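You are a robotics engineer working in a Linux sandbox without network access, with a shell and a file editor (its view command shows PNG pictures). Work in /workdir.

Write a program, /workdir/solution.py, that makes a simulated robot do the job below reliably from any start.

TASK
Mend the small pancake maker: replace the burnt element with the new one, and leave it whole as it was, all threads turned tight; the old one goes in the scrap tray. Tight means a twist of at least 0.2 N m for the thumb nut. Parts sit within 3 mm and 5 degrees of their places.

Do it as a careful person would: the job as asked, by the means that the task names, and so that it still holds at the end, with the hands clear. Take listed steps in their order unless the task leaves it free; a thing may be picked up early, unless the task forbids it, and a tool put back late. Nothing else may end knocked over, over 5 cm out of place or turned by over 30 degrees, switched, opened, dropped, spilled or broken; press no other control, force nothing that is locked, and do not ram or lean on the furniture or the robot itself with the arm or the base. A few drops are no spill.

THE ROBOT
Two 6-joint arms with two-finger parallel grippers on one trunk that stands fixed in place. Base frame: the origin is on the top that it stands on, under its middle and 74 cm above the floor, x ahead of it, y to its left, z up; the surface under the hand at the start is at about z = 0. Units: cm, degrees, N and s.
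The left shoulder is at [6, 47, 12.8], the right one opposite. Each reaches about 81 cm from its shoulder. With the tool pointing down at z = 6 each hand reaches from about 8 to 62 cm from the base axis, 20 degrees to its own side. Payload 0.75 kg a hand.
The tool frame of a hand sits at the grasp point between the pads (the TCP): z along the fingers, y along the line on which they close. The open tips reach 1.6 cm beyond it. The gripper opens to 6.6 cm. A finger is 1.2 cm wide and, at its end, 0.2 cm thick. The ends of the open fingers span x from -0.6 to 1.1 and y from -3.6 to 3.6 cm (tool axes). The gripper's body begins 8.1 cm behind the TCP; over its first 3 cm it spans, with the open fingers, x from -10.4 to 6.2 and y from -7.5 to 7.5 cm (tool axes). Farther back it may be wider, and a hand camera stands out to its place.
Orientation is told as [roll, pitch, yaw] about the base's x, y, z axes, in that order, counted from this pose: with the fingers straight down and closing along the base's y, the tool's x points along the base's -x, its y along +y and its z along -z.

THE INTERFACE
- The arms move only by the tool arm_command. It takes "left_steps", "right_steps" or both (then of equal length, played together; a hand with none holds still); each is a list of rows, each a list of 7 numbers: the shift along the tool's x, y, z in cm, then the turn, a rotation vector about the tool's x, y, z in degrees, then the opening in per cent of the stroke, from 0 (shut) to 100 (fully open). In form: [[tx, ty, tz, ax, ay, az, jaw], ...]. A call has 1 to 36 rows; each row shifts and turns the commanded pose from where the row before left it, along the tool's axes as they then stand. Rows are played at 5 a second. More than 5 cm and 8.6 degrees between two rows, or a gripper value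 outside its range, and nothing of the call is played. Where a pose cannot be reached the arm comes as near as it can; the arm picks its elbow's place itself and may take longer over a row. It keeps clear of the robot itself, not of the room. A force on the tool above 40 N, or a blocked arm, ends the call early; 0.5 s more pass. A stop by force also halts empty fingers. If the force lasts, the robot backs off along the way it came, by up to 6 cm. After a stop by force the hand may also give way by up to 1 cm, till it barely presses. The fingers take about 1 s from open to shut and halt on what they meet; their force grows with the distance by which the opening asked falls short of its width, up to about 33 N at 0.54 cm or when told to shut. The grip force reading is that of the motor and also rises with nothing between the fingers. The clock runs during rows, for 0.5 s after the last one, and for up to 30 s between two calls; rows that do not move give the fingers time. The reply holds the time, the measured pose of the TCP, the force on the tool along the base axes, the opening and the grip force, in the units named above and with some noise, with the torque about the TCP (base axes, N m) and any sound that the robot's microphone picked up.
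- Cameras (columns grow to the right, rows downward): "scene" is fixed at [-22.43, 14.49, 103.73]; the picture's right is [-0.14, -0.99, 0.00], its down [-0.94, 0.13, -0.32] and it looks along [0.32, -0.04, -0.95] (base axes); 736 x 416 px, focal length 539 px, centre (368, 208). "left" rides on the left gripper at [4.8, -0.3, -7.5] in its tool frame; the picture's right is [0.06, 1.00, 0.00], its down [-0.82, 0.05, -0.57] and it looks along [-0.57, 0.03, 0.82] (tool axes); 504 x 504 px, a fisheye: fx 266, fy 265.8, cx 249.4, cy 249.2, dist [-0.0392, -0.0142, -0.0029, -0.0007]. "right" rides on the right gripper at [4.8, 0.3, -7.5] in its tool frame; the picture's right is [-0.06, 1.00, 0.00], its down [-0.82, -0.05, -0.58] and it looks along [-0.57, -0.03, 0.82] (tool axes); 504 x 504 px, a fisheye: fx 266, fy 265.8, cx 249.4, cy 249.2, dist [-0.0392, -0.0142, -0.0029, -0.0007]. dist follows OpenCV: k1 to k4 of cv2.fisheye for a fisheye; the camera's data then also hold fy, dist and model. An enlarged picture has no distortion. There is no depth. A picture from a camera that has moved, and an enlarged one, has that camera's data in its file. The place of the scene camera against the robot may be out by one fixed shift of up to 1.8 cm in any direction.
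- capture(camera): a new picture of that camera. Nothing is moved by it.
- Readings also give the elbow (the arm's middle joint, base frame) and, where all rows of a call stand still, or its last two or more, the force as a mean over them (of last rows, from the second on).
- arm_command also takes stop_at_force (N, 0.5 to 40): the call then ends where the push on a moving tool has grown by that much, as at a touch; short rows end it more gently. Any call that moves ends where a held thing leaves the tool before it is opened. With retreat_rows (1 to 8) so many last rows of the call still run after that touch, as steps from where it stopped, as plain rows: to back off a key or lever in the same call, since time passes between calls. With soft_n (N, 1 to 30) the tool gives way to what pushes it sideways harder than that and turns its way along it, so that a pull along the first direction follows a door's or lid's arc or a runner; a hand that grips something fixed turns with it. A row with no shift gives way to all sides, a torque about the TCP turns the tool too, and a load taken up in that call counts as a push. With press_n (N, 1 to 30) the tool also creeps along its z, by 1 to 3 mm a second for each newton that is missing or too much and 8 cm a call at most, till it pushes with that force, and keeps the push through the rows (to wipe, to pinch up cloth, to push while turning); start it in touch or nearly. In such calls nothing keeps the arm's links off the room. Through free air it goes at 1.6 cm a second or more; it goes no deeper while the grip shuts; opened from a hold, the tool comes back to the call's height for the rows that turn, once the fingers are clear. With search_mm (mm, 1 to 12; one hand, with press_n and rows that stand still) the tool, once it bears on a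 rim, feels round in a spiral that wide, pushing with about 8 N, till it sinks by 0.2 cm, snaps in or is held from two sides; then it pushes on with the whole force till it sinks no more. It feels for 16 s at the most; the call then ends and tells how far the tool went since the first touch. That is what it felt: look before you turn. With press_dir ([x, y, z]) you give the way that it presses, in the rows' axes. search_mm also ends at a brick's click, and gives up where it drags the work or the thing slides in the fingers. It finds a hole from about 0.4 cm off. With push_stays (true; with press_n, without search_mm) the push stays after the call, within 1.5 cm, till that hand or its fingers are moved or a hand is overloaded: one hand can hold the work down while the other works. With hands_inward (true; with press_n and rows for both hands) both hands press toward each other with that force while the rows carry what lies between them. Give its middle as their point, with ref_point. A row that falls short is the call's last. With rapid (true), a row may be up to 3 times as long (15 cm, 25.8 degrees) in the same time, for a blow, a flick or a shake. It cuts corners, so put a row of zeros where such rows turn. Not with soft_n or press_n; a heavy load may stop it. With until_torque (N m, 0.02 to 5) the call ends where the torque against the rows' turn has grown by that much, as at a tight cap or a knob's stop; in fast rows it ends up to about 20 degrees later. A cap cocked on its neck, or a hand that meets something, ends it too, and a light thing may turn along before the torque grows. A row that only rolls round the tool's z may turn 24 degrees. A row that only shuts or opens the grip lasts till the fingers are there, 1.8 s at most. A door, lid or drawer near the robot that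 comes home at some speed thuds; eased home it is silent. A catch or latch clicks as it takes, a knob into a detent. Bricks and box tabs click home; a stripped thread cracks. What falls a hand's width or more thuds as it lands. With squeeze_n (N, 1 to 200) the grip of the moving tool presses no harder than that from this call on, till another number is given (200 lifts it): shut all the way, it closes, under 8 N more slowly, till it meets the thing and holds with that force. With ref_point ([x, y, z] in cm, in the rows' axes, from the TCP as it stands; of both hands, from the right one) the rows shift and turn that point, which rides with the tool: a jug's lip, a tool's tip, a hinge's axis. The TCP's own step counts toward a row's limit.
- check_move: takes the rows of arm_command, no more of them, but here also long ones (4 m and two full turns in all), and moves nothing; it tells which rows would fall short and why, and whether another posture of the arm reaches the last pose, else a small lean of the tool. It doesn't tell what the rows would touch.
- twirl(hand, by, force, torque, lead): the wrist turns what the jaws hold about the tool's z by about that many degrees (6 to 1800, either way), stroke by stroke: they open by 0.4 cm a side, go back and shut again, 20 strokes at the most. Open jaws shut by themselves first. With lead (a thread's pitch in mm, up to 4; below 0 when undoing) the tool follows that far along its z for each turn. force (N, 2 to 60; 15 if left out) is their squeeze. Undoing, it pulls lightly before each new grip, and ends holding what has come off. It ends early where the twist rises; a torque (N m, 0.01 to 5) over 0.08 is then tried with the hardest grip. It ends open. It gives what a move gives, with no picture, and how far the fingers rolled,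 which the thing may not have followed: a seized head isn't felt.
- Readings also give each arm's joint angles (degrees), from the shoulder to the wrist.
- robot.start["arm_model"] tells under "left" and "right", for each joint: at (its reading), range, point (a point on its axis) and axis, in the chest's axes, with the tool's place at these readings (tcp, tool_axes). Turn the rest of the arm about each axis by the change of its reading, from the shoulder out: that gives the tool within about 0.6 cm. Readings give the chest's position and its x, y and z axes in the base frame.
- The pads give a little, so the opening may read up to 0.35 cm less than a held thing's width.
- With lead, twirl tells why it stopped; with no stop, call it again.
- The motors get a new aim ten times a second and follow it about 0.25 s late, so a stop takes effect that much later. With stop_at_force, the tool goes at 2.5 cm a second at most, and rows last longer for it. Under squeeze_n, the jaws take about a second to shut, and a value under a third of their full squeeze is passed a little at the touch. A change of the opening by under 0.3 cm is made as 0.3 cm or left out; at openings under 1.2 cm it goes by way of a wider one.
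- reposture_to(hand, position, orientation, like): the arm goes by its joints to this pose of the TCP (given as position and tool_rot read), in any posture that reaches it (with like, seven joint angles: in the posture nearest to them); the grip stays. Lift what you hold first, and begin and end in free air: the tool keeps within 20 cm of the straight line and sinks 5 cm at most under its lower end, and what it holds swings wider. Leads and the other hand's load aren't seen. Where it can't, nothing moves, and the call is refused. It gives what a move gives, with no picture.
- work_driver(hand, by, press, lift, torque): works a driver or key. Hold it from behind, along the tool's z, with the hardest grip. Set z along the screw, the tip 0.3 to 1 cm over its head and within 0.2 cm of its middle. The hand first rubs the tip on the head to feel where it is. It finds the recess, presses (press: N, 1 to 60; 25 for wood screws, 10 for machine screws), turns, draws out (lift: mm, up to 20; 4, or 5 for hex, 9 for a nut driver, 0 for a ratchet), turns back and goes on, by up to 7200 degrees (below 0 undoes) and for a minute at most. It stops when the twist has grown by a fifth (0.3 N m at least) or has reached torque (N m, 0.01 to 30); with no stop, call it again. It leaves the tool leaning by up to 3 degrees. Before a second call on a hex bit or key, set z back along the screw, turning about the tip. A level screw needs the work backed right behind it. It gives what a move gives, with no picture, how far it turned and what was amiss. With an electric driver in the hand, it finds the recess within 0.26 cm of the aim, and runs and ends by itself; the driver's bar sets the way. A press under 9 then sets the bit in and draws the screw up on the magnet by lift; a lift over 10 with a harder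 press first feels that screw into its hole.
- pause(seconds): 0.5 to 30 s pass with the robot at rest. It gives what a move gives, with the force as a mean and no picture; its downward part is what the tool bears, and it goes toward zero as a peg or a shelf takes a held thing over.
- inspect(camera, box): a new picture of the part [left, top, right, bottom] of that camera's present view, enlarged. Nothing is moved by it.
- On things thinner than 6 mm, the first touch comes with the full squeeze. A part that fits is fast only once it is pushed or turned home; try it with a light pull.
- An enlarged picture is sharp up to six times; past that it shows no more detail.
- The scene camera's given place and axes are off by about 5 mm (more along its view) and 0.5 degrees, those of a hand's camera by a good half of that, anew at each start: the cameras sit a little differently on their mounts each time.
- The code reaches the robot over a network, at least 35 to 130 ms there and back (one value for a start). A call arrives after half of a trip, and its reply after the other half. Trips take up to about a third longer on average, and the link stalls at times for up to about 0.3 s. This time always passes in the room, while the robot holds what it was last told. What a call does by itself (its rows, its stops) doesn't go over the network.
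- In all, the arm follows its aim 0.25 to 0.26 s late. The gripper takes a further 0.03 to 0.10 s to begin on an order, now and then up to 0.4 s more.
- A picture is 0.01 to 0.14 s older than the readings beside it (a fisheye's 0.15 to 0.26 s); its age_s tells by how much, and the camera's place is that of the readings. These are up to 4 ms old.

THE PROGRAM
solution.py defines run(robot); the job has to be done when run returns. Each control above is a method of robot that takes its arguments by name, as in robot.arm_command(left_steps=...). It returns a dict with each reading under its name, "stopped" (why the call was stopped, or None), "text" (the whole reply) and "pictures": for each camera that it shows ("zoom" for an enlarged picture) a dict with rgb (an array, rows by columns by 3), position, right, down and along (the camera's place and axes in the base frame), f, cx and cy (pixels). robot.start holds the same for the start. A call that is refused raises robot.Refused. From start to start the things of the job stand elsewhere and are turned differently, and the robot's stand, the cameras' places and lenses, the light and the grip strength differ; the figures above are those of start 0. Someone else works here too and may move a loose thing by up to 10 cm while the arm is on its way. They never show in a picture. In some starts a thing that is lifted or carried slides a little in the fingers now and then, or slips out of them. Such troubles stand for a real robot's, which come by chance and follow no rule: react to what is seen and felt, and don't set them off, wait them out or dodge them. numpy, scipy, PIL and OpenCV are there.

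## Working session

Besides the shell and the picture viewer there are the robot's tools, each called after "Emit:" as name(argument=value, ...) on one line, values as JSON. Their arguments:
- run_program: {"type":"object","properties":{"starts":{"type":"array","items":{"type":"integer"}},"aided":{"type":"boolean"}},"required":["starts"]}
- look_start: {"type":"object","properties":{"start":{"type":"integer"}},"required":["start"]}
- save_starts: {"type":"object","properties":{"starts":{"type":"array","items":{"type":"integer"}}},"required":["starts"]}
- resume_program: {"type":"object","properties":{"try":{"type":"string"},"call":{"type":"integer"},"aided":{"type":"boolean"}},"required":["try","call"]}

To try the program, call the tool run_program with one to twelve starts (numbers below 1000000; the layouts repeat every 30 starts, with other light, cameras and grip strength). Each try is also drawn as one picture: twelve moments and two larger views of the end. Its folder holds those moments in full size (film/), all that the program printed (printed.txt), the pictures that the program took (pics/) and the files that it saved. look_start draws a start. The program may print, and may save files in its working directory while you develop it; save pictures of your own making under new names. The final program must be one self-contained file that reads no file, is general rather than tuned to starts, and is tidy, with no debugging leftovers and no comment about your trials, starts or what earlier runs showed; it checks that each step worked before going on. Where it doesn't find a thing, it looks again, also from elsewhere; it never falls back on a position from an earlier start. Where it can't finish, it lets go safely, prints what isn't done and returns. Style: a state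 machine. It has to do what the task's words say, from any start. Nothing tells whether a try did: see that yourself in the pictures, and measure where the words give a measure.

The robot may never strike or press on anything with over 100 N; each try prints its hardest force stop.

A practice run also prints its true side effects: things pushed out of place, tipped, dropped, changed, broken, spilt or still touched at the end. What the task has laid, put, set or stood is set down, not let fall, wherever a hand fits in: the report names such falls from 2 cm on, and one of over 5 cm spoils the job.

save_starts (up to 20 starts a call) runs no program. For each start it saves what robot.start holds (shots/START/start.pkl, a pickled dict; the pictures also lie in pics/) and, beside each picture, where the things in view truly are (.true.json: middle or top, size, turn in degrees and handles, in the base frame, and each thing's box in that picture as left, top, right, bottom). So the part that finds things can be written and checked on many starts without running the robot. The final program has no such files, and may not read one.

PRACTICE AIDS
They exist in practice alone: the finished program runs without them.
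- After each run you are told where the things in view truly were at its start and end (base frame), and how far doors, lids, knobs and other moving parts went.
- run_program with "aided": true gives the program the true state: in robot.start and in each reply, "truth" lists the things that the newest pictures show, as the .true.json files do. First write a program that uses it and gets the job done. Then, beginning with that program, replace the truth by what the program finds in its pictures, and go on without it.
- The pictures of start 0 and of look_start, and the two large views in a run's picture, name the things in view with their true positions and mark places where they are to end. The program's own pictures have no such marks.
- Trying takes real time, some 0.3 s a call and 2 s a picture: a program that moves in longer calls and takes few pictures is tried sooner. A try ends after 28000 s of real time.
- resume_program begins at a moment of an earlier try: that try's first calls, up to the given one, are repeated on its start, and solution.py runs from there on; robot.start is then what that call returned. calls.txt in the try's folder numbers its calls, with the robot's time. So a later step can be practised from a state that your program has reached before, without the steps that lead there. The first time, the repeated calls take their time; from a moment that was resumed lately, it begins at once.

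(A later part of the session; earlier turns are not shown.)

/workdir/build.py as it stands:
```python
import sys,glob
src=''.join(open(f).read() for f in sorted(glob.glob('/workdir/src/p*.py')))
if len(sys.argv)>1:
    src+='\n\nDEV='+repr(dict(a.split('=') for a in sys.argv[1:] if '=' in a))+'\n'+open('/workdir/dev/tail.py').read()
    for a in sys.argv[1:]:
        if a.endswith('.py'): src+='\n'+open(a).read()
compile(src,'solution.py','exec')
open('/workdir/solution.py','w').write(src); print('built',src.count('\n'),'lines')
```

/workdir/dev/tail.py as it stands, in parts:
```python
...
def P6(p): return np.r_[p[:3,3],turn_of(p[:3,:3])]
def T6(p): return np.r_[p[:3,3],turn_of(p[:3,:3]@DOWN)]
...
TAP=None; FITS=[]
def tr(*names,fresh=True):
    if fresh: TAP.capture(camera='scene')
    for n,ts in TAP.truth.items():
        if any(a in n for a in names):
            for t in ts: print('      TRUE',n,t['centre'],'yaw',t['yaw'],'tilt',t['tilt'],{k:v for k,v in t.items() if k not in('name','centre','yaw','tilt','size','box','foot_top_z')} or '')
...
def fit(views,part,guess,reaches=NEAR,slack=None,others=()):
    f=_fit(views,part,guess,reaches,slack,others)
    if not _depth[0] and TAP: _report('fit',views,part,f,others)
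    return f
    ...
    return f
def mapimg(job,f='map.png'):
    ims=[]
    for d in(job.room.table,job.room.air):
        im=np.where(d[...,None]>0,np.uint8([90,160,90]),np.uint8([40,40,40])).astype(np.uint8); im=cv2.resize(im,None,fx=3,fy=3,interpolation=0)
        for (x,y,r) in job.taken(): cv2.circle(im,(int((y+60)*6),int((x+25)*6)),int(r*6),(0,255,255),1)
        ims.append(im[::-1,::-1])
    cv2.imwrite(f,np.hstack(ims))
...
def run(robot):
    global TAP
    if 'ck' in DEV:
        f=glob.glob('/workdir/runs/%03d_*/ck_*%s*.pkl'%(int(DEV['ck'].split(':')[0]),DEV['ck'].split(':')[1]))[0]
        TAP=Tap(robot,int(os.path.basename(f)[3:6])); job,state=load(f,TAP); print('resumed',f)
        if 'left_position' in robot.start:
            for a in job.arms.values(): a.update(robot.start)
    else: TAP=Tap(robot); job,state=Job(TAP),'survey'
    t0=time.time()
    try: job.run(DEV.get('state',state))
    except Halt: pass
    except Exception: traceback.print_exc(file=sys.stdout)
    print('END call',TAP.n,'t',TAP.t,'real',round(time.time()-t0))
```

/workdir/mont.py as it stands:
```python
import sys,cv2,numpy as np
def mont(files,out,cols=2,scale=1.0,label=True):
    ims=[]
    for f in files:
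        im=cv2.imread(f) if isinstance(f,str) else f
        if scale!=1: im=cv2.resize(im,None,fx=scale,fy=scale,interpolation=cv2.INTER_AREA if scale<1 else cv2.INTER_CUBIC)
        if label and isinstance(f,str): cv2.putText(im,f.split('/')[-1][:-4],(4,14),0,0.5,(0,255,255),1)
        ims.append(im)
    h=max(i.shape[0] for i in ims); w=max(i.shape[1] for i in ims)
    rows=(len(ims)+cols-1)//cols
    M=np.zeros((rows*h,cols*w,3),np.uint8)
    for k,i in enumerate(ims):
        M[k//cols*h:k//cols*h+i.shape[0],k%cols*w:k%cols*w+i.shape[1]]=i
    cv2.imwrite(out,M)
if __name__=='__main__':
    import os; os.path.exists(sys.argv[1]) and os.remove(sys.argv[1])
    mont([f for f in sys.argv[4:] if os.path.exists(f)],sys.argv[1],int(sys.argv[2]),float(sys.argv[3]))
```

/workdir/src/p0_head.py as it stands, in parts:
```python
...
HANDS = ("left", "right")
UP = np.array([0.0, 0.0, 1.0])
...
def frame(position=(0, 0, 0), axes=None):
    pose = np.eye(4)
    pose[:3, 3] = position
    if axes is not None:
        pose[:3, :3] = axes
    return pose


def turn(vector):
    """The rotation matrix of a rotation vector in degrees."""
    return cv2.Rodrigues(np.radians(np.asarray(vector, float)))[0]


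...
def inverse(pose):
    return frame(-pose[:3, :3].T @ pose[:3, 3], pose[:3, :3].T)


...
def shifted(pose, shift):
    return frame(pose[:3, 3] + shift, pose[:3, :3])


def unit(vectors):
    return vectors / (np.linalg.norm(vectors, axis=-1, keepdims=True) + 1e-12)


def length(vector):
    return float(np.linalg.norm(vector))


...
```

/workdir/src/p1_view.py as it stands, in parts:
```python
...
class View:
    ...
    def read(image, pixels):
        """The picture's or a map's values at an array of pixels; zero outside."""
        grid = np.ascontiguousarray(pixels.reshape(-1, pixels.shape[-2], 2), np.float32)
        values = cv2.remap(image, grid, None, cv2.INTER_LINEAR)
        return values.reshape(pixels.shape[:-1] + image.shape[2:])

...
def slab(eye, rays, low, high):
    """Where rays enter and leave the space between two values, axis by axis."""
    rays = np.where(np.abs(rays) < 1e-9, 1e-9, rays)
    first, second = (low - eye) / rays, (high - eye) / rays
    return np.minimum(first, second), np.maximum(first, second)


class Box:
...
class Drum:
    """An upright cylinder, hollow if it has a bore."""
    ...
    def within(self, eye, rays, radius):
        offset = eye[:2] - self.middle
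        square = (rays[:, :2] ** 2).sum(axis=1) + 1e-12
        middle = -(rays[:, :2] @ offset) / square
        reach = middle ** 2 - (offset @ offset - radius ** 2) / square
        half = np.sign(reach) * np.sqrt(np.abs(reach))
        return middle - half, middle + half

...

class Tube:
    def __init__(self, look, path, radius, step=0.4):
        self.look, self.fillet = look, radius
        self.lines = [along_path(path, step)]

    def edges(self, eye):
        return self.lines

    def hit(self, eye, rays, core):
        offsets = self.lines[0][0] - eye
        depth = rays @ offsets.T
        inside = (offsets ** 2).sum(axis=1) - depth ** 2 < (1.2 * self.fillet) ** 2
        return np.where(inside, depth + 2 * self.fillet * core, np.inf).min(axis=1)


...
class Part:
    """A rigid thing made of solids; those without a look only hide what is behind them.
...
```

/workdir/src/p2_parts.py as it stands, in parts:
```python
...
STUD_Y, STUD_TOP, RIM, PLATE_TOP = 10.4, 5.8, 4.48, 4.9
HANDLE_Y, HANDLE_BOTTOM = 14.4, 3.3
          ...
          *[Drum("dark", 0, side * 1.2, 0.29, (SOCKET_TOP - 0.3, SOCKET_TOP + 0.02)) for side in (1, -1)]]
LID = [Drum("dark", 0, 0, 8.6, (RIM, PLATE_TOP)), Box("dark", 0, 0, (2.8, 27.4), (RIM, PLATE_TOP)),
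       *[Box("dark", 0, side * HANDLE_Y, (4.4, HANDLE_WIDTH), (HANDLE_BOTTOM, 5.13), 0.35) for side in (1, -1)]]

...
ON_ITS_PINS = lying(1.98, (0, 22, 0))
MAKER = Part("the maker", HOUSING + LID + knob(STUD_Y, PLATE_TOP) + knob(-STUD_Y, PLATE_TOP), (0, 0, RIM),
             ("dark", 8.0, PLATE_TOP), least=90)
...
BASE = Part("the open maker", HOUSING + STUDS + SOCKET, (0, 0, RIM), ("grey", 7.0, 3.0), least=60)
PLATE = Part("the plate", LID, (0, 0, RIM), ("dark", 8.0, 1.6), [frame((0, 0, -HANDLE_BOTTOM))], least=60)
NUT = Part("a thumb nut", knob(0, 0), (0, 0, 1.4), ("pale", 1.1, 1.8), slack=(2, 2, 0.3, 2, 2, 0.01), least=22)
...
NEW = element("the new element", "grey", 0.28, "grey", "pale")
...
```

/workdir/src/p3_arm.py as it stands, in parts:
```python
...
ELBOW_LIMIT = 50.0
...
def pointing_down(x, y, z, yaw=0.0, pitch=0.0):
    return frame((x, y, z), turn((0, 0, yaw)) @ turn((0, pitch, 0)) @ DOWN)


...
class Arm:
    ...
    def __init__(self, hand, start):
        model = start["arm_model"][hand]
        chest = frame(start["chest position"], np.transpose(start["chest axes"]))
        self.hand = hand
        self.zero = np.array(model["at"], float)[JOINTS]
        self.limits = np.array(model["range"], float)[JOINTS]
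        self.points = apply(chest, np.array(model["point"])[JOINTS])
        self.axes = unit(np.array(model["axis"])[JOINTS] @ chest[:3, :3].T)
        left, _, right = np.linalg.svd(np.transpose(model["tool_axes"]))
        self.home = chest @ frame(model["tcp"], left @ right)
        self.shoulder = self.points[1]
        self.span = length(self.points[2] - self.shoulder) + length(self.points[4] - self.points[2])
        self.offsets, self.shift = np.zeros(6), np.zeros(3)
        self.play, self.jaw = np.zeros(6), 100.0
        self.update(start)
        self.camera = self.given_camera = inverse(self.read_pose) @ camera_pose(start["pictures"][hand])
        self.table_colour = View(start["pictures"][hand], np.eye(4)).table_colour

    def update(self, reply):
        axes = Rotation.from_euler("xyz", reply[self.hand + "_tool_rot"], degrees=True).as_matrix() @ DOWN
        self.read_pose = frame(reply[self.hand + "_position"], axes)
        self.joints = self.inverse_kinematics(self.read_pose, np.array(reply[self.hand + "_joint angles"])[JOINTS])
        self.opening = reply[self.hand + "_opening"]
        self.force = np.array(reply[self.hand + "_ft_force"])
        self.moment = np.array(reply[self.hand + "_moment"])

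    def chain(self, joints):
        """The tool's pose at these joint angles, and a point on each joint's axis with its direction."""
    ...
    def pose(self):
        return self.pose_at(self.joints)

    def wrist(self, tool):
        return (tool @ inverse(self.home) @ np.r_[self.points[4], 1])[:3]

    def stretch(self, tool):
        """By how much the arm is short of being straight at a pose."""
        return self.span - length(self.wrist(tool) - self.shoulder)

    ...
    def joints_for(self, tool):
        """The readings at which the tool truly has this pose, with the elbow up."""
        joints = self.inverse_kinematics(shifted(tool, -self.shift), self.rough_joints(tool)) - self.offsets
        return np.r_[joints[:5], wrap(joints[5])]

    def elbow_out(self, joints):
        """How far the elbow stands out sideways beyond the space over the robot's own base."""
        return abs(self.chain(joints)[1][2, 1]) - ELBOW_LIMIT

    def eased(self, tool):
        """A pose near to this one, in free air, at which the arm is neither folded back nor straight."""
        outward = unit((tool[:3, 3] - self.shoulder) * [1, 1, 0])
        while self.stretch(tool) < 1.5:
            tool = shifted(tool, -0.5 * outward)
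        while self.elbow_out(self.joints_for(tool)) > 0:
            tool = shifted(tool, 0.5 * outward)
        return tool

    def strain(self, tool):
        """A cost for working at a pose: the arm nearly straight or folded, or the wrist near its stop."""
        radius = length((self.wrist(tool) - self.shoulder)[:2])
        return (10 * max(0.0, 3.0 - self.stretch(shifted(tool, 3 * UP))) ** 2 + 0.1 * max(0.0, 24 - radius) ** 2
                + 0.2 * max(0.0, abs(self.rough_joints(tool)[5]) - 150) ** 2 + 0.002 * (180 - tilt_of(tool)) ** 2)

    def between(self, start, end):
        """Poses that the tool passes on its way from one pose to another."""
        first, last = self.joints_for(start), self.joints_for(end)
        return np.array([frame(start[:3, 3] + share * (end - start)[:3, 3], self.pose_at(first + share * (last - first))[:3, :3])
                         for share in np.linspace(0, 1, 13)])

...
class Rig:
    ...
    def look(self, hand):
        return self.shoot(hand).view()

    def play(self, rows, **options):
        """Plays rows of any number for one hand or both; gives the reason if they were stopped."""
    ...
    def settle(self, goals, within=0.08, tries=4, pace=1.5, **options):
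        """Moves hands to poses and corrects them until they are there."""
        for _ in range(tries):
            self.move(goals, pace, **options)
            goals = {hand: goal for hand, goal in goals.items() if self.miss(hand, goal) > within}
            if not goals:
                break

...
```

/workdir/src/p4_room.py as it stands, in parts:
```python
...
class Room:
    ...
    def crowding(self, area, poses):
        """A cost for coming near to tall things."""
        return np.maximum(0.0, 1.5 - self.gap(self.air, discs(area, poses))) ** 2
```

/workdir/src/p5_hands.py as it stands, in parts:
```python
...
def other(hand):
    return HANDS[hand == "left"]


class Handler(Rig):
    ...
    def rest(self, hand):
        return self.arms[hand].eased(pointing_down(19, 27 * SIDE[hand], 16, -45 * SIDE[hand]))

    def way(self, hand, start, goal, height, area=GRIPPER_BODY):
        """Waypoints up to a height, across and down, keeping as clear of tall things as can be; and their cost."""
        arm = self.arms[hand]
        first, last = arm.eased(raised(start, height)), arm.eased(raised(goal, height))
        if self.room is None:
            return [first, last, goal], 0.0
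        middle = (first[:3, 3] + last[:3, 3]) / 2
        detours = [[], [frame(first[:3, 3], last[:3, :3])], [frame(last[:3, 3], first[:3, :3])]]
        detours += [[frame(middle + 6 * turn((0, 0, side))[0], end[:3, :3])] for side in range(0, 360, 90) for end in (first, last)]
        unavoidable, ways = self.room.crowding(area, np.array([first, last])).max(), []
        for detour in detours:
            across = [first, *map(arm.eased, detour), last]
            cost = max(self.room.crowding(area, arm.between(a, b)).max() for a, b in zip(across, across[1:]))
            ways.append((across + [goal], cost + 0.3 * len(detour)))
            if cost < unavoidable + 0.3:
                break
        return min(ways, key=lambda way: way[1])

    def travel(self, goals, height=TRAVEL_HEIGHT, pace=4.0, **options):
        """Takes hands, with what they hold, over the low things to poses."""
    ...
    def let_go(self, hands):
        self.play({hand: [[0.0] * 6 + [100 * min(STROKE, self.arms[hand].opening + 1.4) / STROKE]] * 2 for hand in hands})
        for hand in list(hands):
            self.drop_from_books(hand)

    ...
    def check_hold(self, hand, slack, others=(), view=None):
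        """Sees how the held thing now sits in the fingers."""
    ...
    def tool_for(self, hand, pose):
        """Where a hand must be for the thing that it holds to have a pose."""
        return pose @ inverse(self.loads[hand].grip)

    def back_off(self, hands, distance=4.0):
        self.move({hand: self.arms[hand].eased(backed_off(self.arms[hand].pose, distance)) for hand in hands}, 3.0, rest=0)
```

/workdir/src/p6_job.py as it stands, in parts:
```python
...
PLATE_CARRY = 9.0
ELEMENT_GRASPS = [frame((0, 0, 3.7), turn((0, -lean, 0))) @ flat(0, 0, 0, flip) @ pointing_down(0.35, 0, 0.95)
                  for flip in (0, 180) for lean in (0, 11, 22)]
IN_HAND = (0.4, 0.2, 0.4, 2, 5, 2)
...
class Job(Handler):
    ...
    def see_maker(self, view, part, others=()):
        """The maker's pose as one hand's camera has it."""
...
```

```bash
cd /workdir; R=runs/016_start18/fits; python3 mont.py pics/m.png 3 0.6 $R/062* $(ls $R/086* | head -1) $R/185* $R/189* $(ls $R/210* | tail -1) $(ls $R/212* | tail -1); python3 - <<'E'
import cv2
a=cv2.imread('/workdir/runs/016_start18/pics/189_left.png')[130:290,130:330]; b=cv2.imread('/workdir/runs/016_start18/pics/062_left.png')[130:290,130:330]; c=cv2.imread('/workdir/runs/016_start18/pics/212_left.png')[130:290,100:300]
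import numpy as np
cv2.imwrite('/workdir/pics/m2.png',cv2.resize((np.hstack([a,b,c])/255.)**.6*255,None,fx=3,fy=3,interpolation=cv2.INTER_CUBIC))
E
```

```text
[ WARN:0@0.009] global loadsave.cpp:275 findDecoder imread_('/workdir/runs/016_start18/pics/189_left.png'): can't open/read file: check file path/integrity
Traceback (most recent call last):
  File "<stdin>", line 2, in <module>
TypeError: 'NoneType' object is not subscriptable
```

View /workdir/pics/m.png

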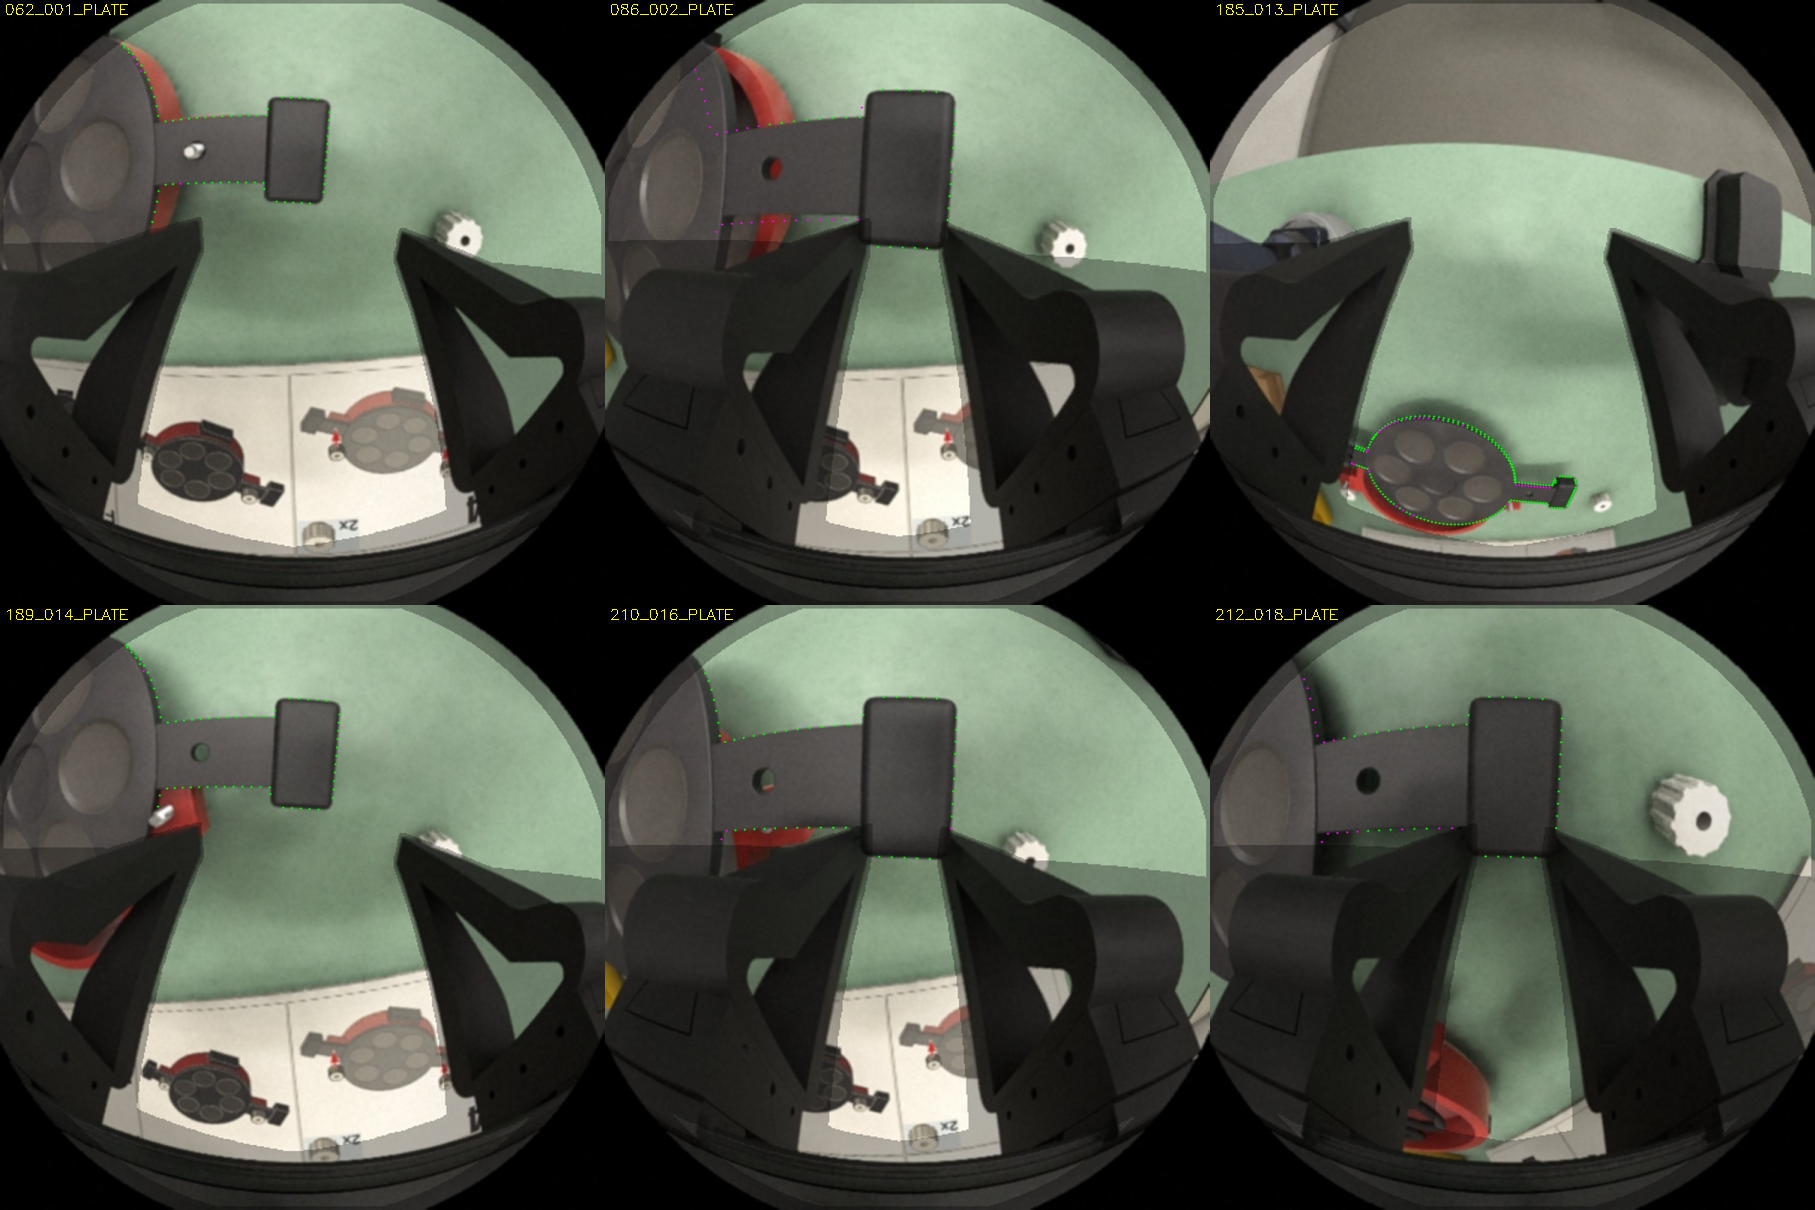

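View /workdir/pics/m2.png

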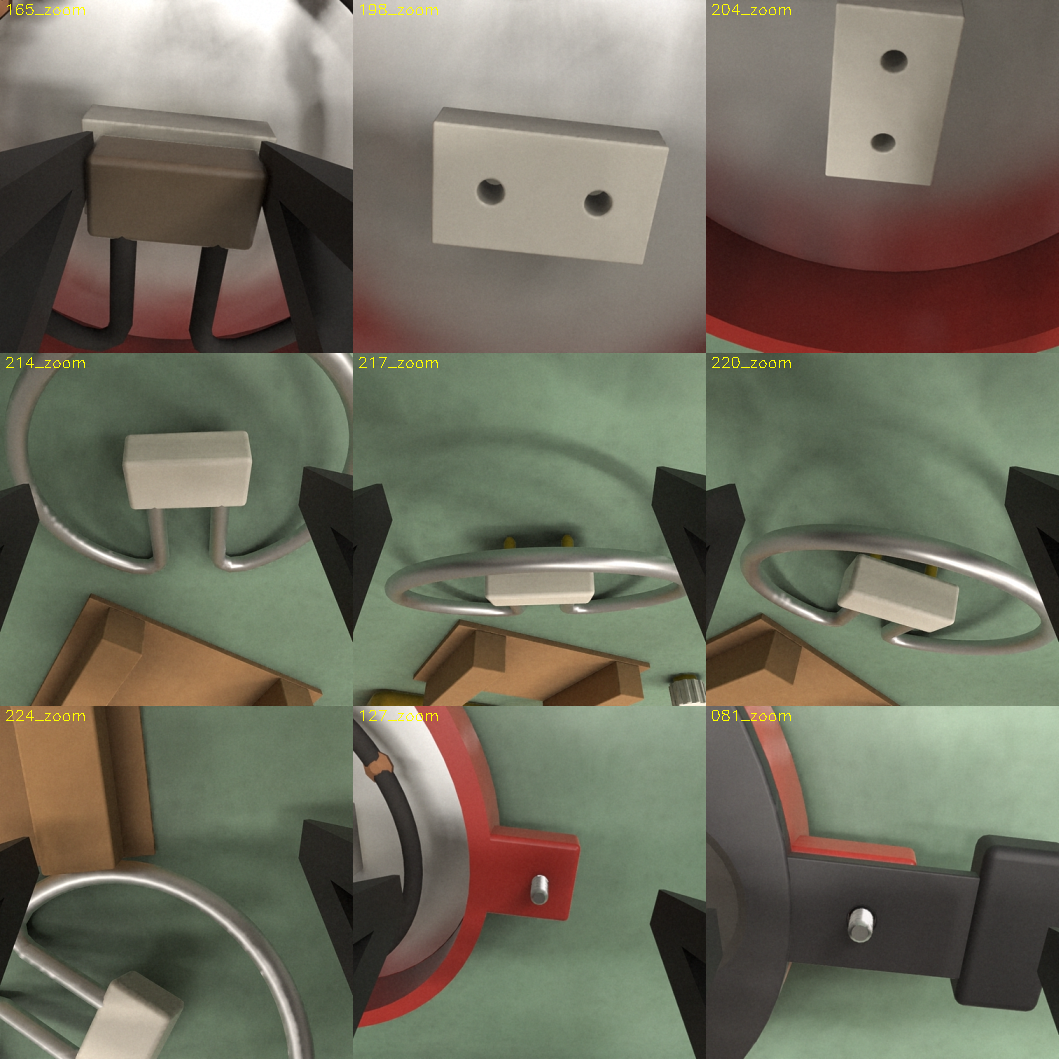

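```bash
cd /workdir; python3 - <<'E'
p='src/p1_view.py'; s=open(p).read()
s=s.replace('''class Tube:
''','''class Strap(Box):
    """A flat box with upright holes through it."""

    def __init__(self, look, size, heights, holes, radius):
        super().__init__(look, 0, 0, size, heights, step=0.25)
        self.holes = [Drum(look, x, y, radius, heights, step=0.12) for x, y in holes]
        self.lines += [line for hole in self.holes for line in hole.lines]

    def hit(self, eye, rays, core):
        depth = super().hit(eye, rays, core)
        top, bottom = slab(eye[2], rays[:, 2], self.low[2] + 0.01, self.high[2] - 0.01)
        for hole in self.holes:
            near, far = hole.within(eye, rays, hole.radius + 0.015)
            depth = np.where((near < top) & (top < far), np.where(far < bottom, far, np.inf), depth)
        return depth


class Tube:
''')
open(p,'w').write(s)
p='src/p2_parts.py'; s=open(p).read()
s=s.replace('''Box("dark", 0, 0, (2.8, 27.4), (RIM, PLATE_TOP)),
''','''Strap("dark", (2.8, 27.4), (RIM, PLATE_TOP), [(0, STUD_Y), (0, -STUD_Y)], 0.39),
''').replace("[frame((0, 0, -HANDLE_BOTTOM))], least=60)","PLATE_RESTS, (2, 2, 1, 6, 3, 6), 40)")
s=s.replace('''MAKER = Part(''','''PLATE_RESTS = [frame((0, 0, -HANDLE_BOTTOM)), np.eye(4)] + [frame((0, 0, 3), turn((tip, 0, 0))) @ frame((0, 0, -RIM)) for tip in (9, -9)]
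MAKER = Part(''').replace('("dark", 8.0, 1.6)','("dark", 8.0, 3.0)')
open(p,'w').write(s)
p='src/p5_hands.py'; s=open(p).read()
s=s.replace('''            cost = max(self.room.crowding(area, arm.between(a, b)).max() for a, b in zip(across, across[1:]))
''','''            passed = np.concatenate([arm.between(a, b) for a, b in zip(across, across[1:])])
            cost = self.room.crowding(area, passed).max() + 3 * max(0, *[arm.elbow_out(pose) for pose in passed[::2]]) ** 2
''')
open(p,'w').write(s)
p='src/p3_arm.py'; s=open(p).read()
s=s.replace('''    def elbow_out(self, joints):
        """How far the elbow stands out sideways beyond the space over the robot's own base."""
        return abs(self.chain(joints)[1][2, 1]) - ELBOW_LIMIT
''','''    def elbow_out(self, tool):
        """How far the elbow stands out sideways beyond the space over the robot's own base."""
        line = self.wrist(tool) - self.shoulder
        along = (length(line) ** 2 + self.upper_arm ** 2 - (self.span - self.upper_arm) ** 2) / (2 * length(line))
        across = math.sqrt(max(0.0, self.upper_arm ** 2 - along ** 2))
        elbow = self.shoulder + along * unit(line) + across * unit(UP - unit(line) * unit(line)[2])
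        return abs(elbow[1]) - ELBOW_LIMIT
''').replace("self.elbow_out(self.joints_for(tool))","self.elbow_out(tool)")
s=s.replace('''        self.span = length(self.points[2] - self.shoulder) + length(self.points[4] - self.points[2])
''','''        self.upper_arm = length(self.points[2] - self.shoulder)
        self.span = self.upper_arm + length(self.points[4] - self.points[2])
''')
s=s.replace('''        radius = length((self.wrist(tool) - self.shoulder)[:2])
        return (10 * max(0.0, 3.0 - self.stretch(shifted(tool, 3 * UP))) ** 2 + 0.1 * max(0.0, 24 - radius) ** 2
''','''        radius, above = length((tool[:3, 3] - self.shoulder)[:2]), shifted(tool, 3 * UP)
        return (10 * max(0.0, 3.0 - self.stretch(above)) ** 2 + 0.1 * max(0.0, 22 - radius) ** 2
                + 0.3 * max(0.0, self.elbow_out(above) + 2) ** 2
''')
open(p,'w').write(s)
p='src/p6_job.py'; s=open(p).read()
s=s.replace("pointing_down(0.35, 0, 0.95)","pointing_down(0.35, 0, 1.1)")
open(p,'w').write(s)
p='dev/tail.py'; s=open(p).read()
s=s.replace("""            for a in job.arms.values(): a.update(robot.start)""","""            for a in job.arms.values(): a.update(robot.start); a.upper_arm=length(a.points[2]-a.shoulder)""")
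s=s.replace("def mapimg(","""def show(job,*hs):
    for h in hs or HANDS: a=job.arms[h]; print('     ',TAP.n,h,T6(a.pose),'F',a.force,'M',a.moment,'o',a.opening)
def mapimg(""")
open(p,'w').write(s)
E
cat > /tmp/t.py <<'E'
def dev_plug_in(job):
    h='left'; arm=job.arms[h]
    seat_=lambda m,z: shifted(m@job.socket_turn,z*UP)
    job.travel({h:job.tool_for(h,seat_(job.maker,2.6))},10,3.0,rest=2)
    for z in (1.45,1.45):
        view=job.check_hold(h,IN_HAND,[(BASE,job.maker)])
        m=job.see_maker(view,BASE,[(NEW,view.tool@job.new.grip)])
        print('rel',P6(inverse(m)@view.tool@job.new.grip)); tr('new','maker')
        job.settle({h:job.tool_for(h,seat_(m,z))},0.05,rest=2)
    view=job.check_hold(h,IN_HAND,[(BASE,job.maker)])
    m=job.see_maker(view,BASE,[(NEW,view.tool@job.new.grip)])
    print('rel',P6(inverse(m)@view.tool@job.new.grip)); tr('new','maker')
    d=arm.pose[:3,:3].T@-UP
    for k in range(12):
        job.play({h:[[*(0.2*d),0,0,0,0],[0]*7,[0]*7]}); print(k,P6(inverse(m)@arm.pose@job.new.grip),arm.force)
        if k%3==2: tr('new')
    job.check_hold(h,IN_HAND,[(BASE,job.maker)])
    job.let_go([h]); job.back_off([h]); tr('new','maker')
    view=job.look(h); m=job.see_maker(view,BASE,[(NEW,job.maker)]); f=fit([view],NEW,m,others=[(BASE,m)]); print('seated',P6(inverse(m)@f.pose))
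    for h,p in(('left',(14,0)),('right',(14,-2))):
        job.travel({h:pointing_down(*p,2.4),other(h):job.rest(other(h))},opening=4); job.settle({h:pointing_down(*p,2.2)})
        for k in range(8):
            job.play({h:[[0,0,.15,0,0,0,60],[0]*6+[60],[0]*6+[60]]}); show(job,h)
        job.back_off([h])
    job.plate.pose=job.plate_place
    return 'put_plate_on'
E
python3 build.py stop=put_plate_on ck=16:plug_in /tmp/t.py
```

```text
built 1459 lines
```

Emit:
resume_program(try="016_start18", call=293, aided=true)

```text
start 18: the program ran to its end; ended at 484 s after 59 calls; force stops 0; side effects: none; picture: runs/017_start18/film.png
truly, at the start (base frame, cm): well plate middle [27.0, 11.0, 4.2], turned -90.0 degrees; new element middle [6.7, -22.5, 1.5], turned -59.0 degrees; thumb nut middle [27.0, 21.4, 6.0], turned -90.0 degrees; thumb nut middle [27.0, 0.6, 6.0], turned -90.0 degrees; scrap tray top [37.0, -16.5, 0.4], turned -90.0 degrees; leaflet middle [51.8, 19.7, 13.3], turned -84.0 degrees; scrap tray middle [37.0, -16.5, 1.8], turned -90.0 degrees; card insert middle [20.0, -16.0, 1.4], turned -90.0 degrees; small pancake maker middle [26.8, 11.0, 2.9], turned -90.0 degrees
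truly, at the end (base frame, cm): well plate middle [13.0, 24.9, 0.9], turned -148.0 degrees; new element middle [26.8, 11.5, 3.1], turned -89.0 degrees; thumb nut middle [31.1, 35.0, 1.1], turned -163.0 degrees; thumb nut middle [32.9, -1.1, 1.1], turned 176.0 degrees; burnt element middle [37.3, -16.7, 1.9], turned 90.0 degrees; scrap tray top [37.0, -16.5, 0.4], turned -90.0 degrees; card insert middle [20.0, -16.0, 1.4], turned -90.0 degrees; small pancake maker middle [26.9, 11.5, 2.9], turned -88.0 degrees; scrap tray middle [37.0, -16.5, 1.8], turned -90.0 degrees; leaflet middle [51.8, 19.7, 13.3], turned -84.0 degrees
 [27.0, 11.3, 4.0] yaw -89.0 tilt 1 
9 [ 0.11 -0.22  1.12 -1.32 -0.83 -0.5 ] [-4.9  7.  18.7]
10 [ 0.12 -0.23  1.1  -1.41 -0.93 -0.51] [-6.1  8.1 22.6]
11 [ 0.17 -0.25  1.04 -1.51 -1.14 -0.62] [-7.5  8.8 23. ]
      TRUE new element [27.0, 11.3, 4.0] yaw -89.0 tilt 2 
   (322) fit NEW: [26.96 11.62  1.12 -0.47  1.15  0.34] mid [27.03 11.65  4.72] share 0.49 n 84 BAD
   (322) fit NEW: [26.95 11.63  1.12 -0.15  1.26  0.56] mid [27.03 11.64  4.72] share 0.47 n 81 BAD
      TRUE new element [26.8, 11.5, 3.1] yaw -89.0 tilt 0 
      TRUE small pancake maker [26.9, 11.5, 2.9] yaw -88.0 tilt 0 
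   (326) fit BASE: [26.83 11.7   0.14 -0.11  0.53  1.01] mid [26.87 11.71  4.62] share 0.76 n 139
   (326) fit NEW: [26.77 11.72  0.3   0.3   0.39  0.39] mid [26.79 11.71  3.9 ] share 0.45 n 100 BAD
seated [-0.06  0.02  0.16  0.41 -0.14 -0.62]
      332 left [13.92  0.14  2.03  0.2   0.04 -0.09] F [ 0.1 -2.9 -2. ] M [ 0.04 -0.04 -0.03] o 4.03
      333 left [13.93  0.1   2.04  0.1   0.04 -0.09] F [ 1.3 -3.2 -0.7] M [ 0.12 -0.03 -0.02] o 4.03
      334 left [13.95  0.06  2.04  0.    0.04 -0.09] F [-0.1 -2.2 -0.1] M [ 0.07 -0.01 -0.05] o 4.03
      335 left [13.96 -0.02  2.   -0.29 -0.07 -0.08] F [ 1.  -2.9  1.9] M [0.1  0.01 0.  ] o 4.03
      336 left [13.96 -0.02  2.   -0.39 -0.07 -0.08] F [ 1.1 -2.3  3.4] M [0.22 0.05 0.  ] o 4.03
      337 left [13.96 -0.03  2.   -0.49 -0.07 -0.08] F [ 0.9 -0.2  6.9] M [ 0.32  0.08 -0.02] o 4.06
      338 left [13.96 -0.04  2.01 -0.49 -0.07 -0.08] F [ 0.1 -1.4  8.4] M [ 0.39  0.07 -0.02] o 4.06
      339 left [13.96 -0.05  2.01 -0.59 -0.07 -0.08] F [-0.9  1.6 10.8] M [0.43 0.09 0.  ] o 4.09
      344 right [13.98 -2.    2.17 -0.1   0.01 -0.29] F [ 0.9  3.1 -0.4] M [-0.04 -0.01  0.02] o 4.0
      345 right [13.98 -1.99  2.12  0.1  -0.   -0.29] F [-0.2  2.7  0.3] M [-0.1  -0.04  0.03] o 4.0
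      346 right [13.96 -1.94  2.1   0.2  -0.01 -0.29] F [1.1 3.  0. ] M [-0.09 -0.04  0.03] o 4.0
      347 right [13.96 -1.92  2.09  0.3  -0.01 -0.29] F [ 0.7  2.3 -0.5] M [-0.1   0.01  0.02] o 4.0
      348 right [13.99 -1.86  2.06  0.5  -0.12 -0.39] F [ 0.4  1.5 -0.3] M [-0.1  -0.01  0.03] o 4.0
      349 right [13.99 -1.84  2.    0.69 -0.13 -0.4 ] F [0.4 1.2 0.1] M [-0.1   0.03  0.  ] o 4.0
      350 right [14.   -1.79  1.98  0.79 -0.14 -0.4 ] F [0.6 1.2 2. ] M [-0.06 -0.02  0.02] o 4.0
      351 right [13.98 -1.77  1.96  0.89 -0.14 -0.4 ] F [ 0.7 -0.1  0.4] M [-0.13  0.    0.  ] o 4.0
== put_plate_on at call 352 t 484
END call 352 t 483.8 real 84
```

```bash
cd /workdir; cut -c1-170 runs/017_start18/printed.txt | head -60
```

```text
resumed /workdir/runs/016_start18/ck_293_plug_in.pkl
== plug_in at call 293 t 424
   (295) fit NEW: [26.51 11.25  2.81 -0.51  1.39  0.33] mid [26.6  11.28  6.41] share 0.49 n 85 BAD
   (295) fit NEW: [26.51 11.25  2.81 -0.44  1.38  0.4 ] mid [26.6  11.28  6.41] share 0.49 n 86 BAD
   (295) fit BASE: [26.91 11.75 -0.01  0.25  0.21  0.96] mid [26.92 11.73  4.47] share 0.75 n 127
rel [-0.3  -0.52  2.82 -1.05 -0.18 -1.39]
      TRUE new element [26.6, 11.0, 5.7] yaw -90.0 tilt 1 
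      TRUE small pancake maker [26.9, 11.5, 2.9] yaw -88.0 tilt 0 
   (301) fit NEW: [26.87 11.81  1.41  0.5   0.28  1.4 ] mid [26.89 11.78  5.01] share 0.48 n 85 BAD
   (301) fit NEW: [26.87 11.81  1.41  0.5   0.26  1.31] mid [26.89 11.78  5.01] share 0.45 n 79 BAD
   (301) fit BASE: [26.91 11.74  0.02  0.02  0.37  0.95] mid [26.94 11.74  4.5 ] share 0.68 n 89
rel [-0.    0.04  1.38  0.24 -0.11  0.13]
      TRUE new element [26.9, 11.5, 4.3] yaw -88.0 tilt 1 
      TRUE small pancake maker [26.9, 11.5, 2.9] yaw -88.0 tilt 0 
   (304) fit NEW: [26.92 11.83  1.52  0.51  0.04  0.94] mid [26.92 11.8   5.12] share 0.48 n 85 BAD
   (304) fit NEW: [26.91 11.84  1.52  0.84  0.24  1.46] mid [26.92 11.79  5.12] share 0.44 n 78 BAD
   (304) fit BASE: [26.95 11.77  0.01  0.06  0.36  0.98] mid [26.97 11.76  4.49] share 0.69 n 93
rel [ 0.01  0.02  1.5   0.03 -0.2  -0.36]
      TRUE new element [26.9, 11.5, 4.4] yaw -89.0 tilt 0 
      TRUE small pancake maker [26.9, 11.5, 2.9] yaw -88.0 tilt 0 
0 [ 0.07 -0.03  1.51 -0.15 -0.3  -0.34] [ 0.8 -3.6 -1. ]
1 [ 0.12 -0.11  1.51 -0.45 -0.4  -0.39] [ 1.4 -2.4 -0.8]
2 [ 0.1  -0.13  1.42 -0.55 -0.41 -0.4 ] [ 1.5 -2.7 -0.8]
      TRUE new element [27.0, 11.4, 4.3] yaw -89.0 tilt 0 
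3 [ 0.08 -0.11  1.3  -0.64 -0.41 -0.4 ] [ 0.7 -2.1 -1.1]
4 [ 0.11 -0.2   1.26 -0.93 -0.52 -0.45] [ 0.7 -1.5 -0.2]
5 [ 0.1  -0.22  1.17 -1.12 -0.62 -0.38] [ 0.8 -1.2  0.4]
      TRUE new element [27.0, 11.4, 4.0] yaw -89.0 tilt 1 
6 [ 0.09 -0.26  1.13 -1.22 -0.62 -0.29] [-1.2 -0.1  7.7]
7 [ 0.08 -0.25  1.12 -1.12 -0.72 -0.47] [-2.   1.6 13.1]
8 [ 0.1  -0.23  1.12 -1.22 -0.82 -0.38] [-3.3  4.2 16. ]
      TRUE new element [27.0, 11.3, 4.0] yaw -89.0 tilt 1 
9 [ 0.11 -0.22  1.12 -1.32 -0.83 -0.5 ] [-4.9  7.  18.7]
10 [ 0.12 -0.23  1.1  -1.41 -0.93 -0.51] [-6.1  8.1 22.6]
11 [ 0.17 -0.25  1.04 -1.51 -1.14 -0.62] [-7.5  8.8 23. ]
      TRUE new element [27.0, 11.3, 4.0] yaw -89.0 tilt 2 
   (322) fit NEW: [26.96 11.62  1.12 -0.47  1.15  0.34] mid [27.03 11.65  4.72] share 0.49 n 84 BAD
   (322) fit NEW: [26.95 11.63  1.12 -0.15  1.26  0.56] mid [27.03 11.64  4.72] share 0.47 n 81 BAD
      TRUE new element [26.8, 11.5, 3.1] yaw -89.0 tilt 0 
      TRUE small pancake maker [26.9, 11.5, 2.9] yaw -88.0 tilt 0 
   (326) fit BASE: [26.83 11.7   0.14 -0.11  0.53  1.01] mid [26.87 11.71  4.62] share 0.76 n 139
   (326) fit NEW: [26.77 11.72  0.3   0.3   0.39  0.39] mid [26.79 11.71  3.9 ] share 0.45 n 100 BAD
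seated [-0.06  0.02  0.16  0.41 -0.14 -0.62]
      332 left [13.92  0.14  2.03  0.2   0.04 -0.09] F [ 0.1 -2.9 -2. ] M [ 0.04 -0.04 -0.03] o 4.03
      333 left [13.93  0.1   2.04  0.1   0.04 -0.09] F [ 1.3 -3.2 -0.7] M [ 0.12 -0.03 -0.02] o 4.03
      334 left [13.95  0.06  2.04  0.    0.04 -0.09] F [-0.1 -2.2 -0.1] M [ 0.07 -0.01 -0.05] o 4.03
      335 left [13.96 -0.02  2.   -0.29 -0.07 -0.08] F [ 1.  -2.9  1.9] M [0.1  0.01 0.  ] o 4.03
      336 left [13.96 -0.02  2.   -0.39 -0.07 -0.08] F [ 1.1 -2.3  3.4] M [0.22 0.05 0.  ] o 4.03
      337 left [13.96 -0.03  2.   -0.49 -0.07 -0.08] F [ 0.9 -0.2  6.9] M [ 0.32  0.08 -0.02] o 4.06
      338 left [13.96 -0.04  2.01 -0.49 -0.07 -0.08] F [ 0.1 -1.4  8.4] M [ 0.39  0.07 -0.02] o 4.06
      339 left [13.96 -0.05  2.01 -0.59 -0.07 -0.08] F [-0.9  1.6 10.8] M [0.43 0.09 0.  ] o 4.09
      344 right [13.98 -2.    2.17 -0.1   0.01 -0.29] F [ 0.9  3.1 -0.4] M [-0.04 -0.01  0.02] o 4.0
      345 right [13.98 -1.99  2.12  0.1  -0.   -0.29] F [-0.2  2.7  0.3] M [-0.1  -0.04  0.03] o 4.0
      346 right [13.96 -1.94  2.1   0.2  -0.01 -0.29] F [1.1 3.  0. ] M [-0.09 -0.04  0.03] o 4.0
      347 right [13.96 -1.92  2.09  0.3  -0.01 -0.29] F [ 0.7  2.3 -0.5] M [-0.1   0.01  0.02] o 4.0
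      348 right [13.99 -1.86  2.06  0.5  -0.12 -0.39] F [ 0.4  1.5 -0.3] M [-0.1  -0.01  0.03] o 4.0
      349 right [13.99 -1.84  2.    0.69 -0.13 -0.4 ] F [0.4 1.2 0.1] M [-0.1   0.03  0.  ] o 4.0
      350 right [14.   -1.79  1.98  0.79 -0.14 -0.4 ] F [0.6 1.2 2. ] M [-0.06 -0.02  0.02] o 4.0
      351 right [13.98 -1.77  1.96  0.89 -0.14 -0.4 ] F [ 0.7 -0.1  0.4] M [-0.13  0.    0.  ] o 4.0
== put_plate_on at call 352 t 484
```

```bash
cd /workdir; R=runs/017_start18/fits; ls runs/017_start18/pics | head -20; python3 mont.py pics/m.png 3 0.6 $(ls $R/295*NEW* | head -1) $R/295*BASE* $(ls $R/304*NEW* | head -1) $R/304*BASE* $R/326*BASE* $R/326*NEW*
```

```text
336_scene.json
336_scene.png
338_left.json
338_left.png
339_scene.json
339_scene.png
344_left.json
344_left.png
345_scene.json
345_scene.png
347_left.json
347_left.png
348_scene.json
348_scene.png
352_scene.json
352_scene.png
356_scene.json
356_scene.png
360_scene.json
360_scene.png
```

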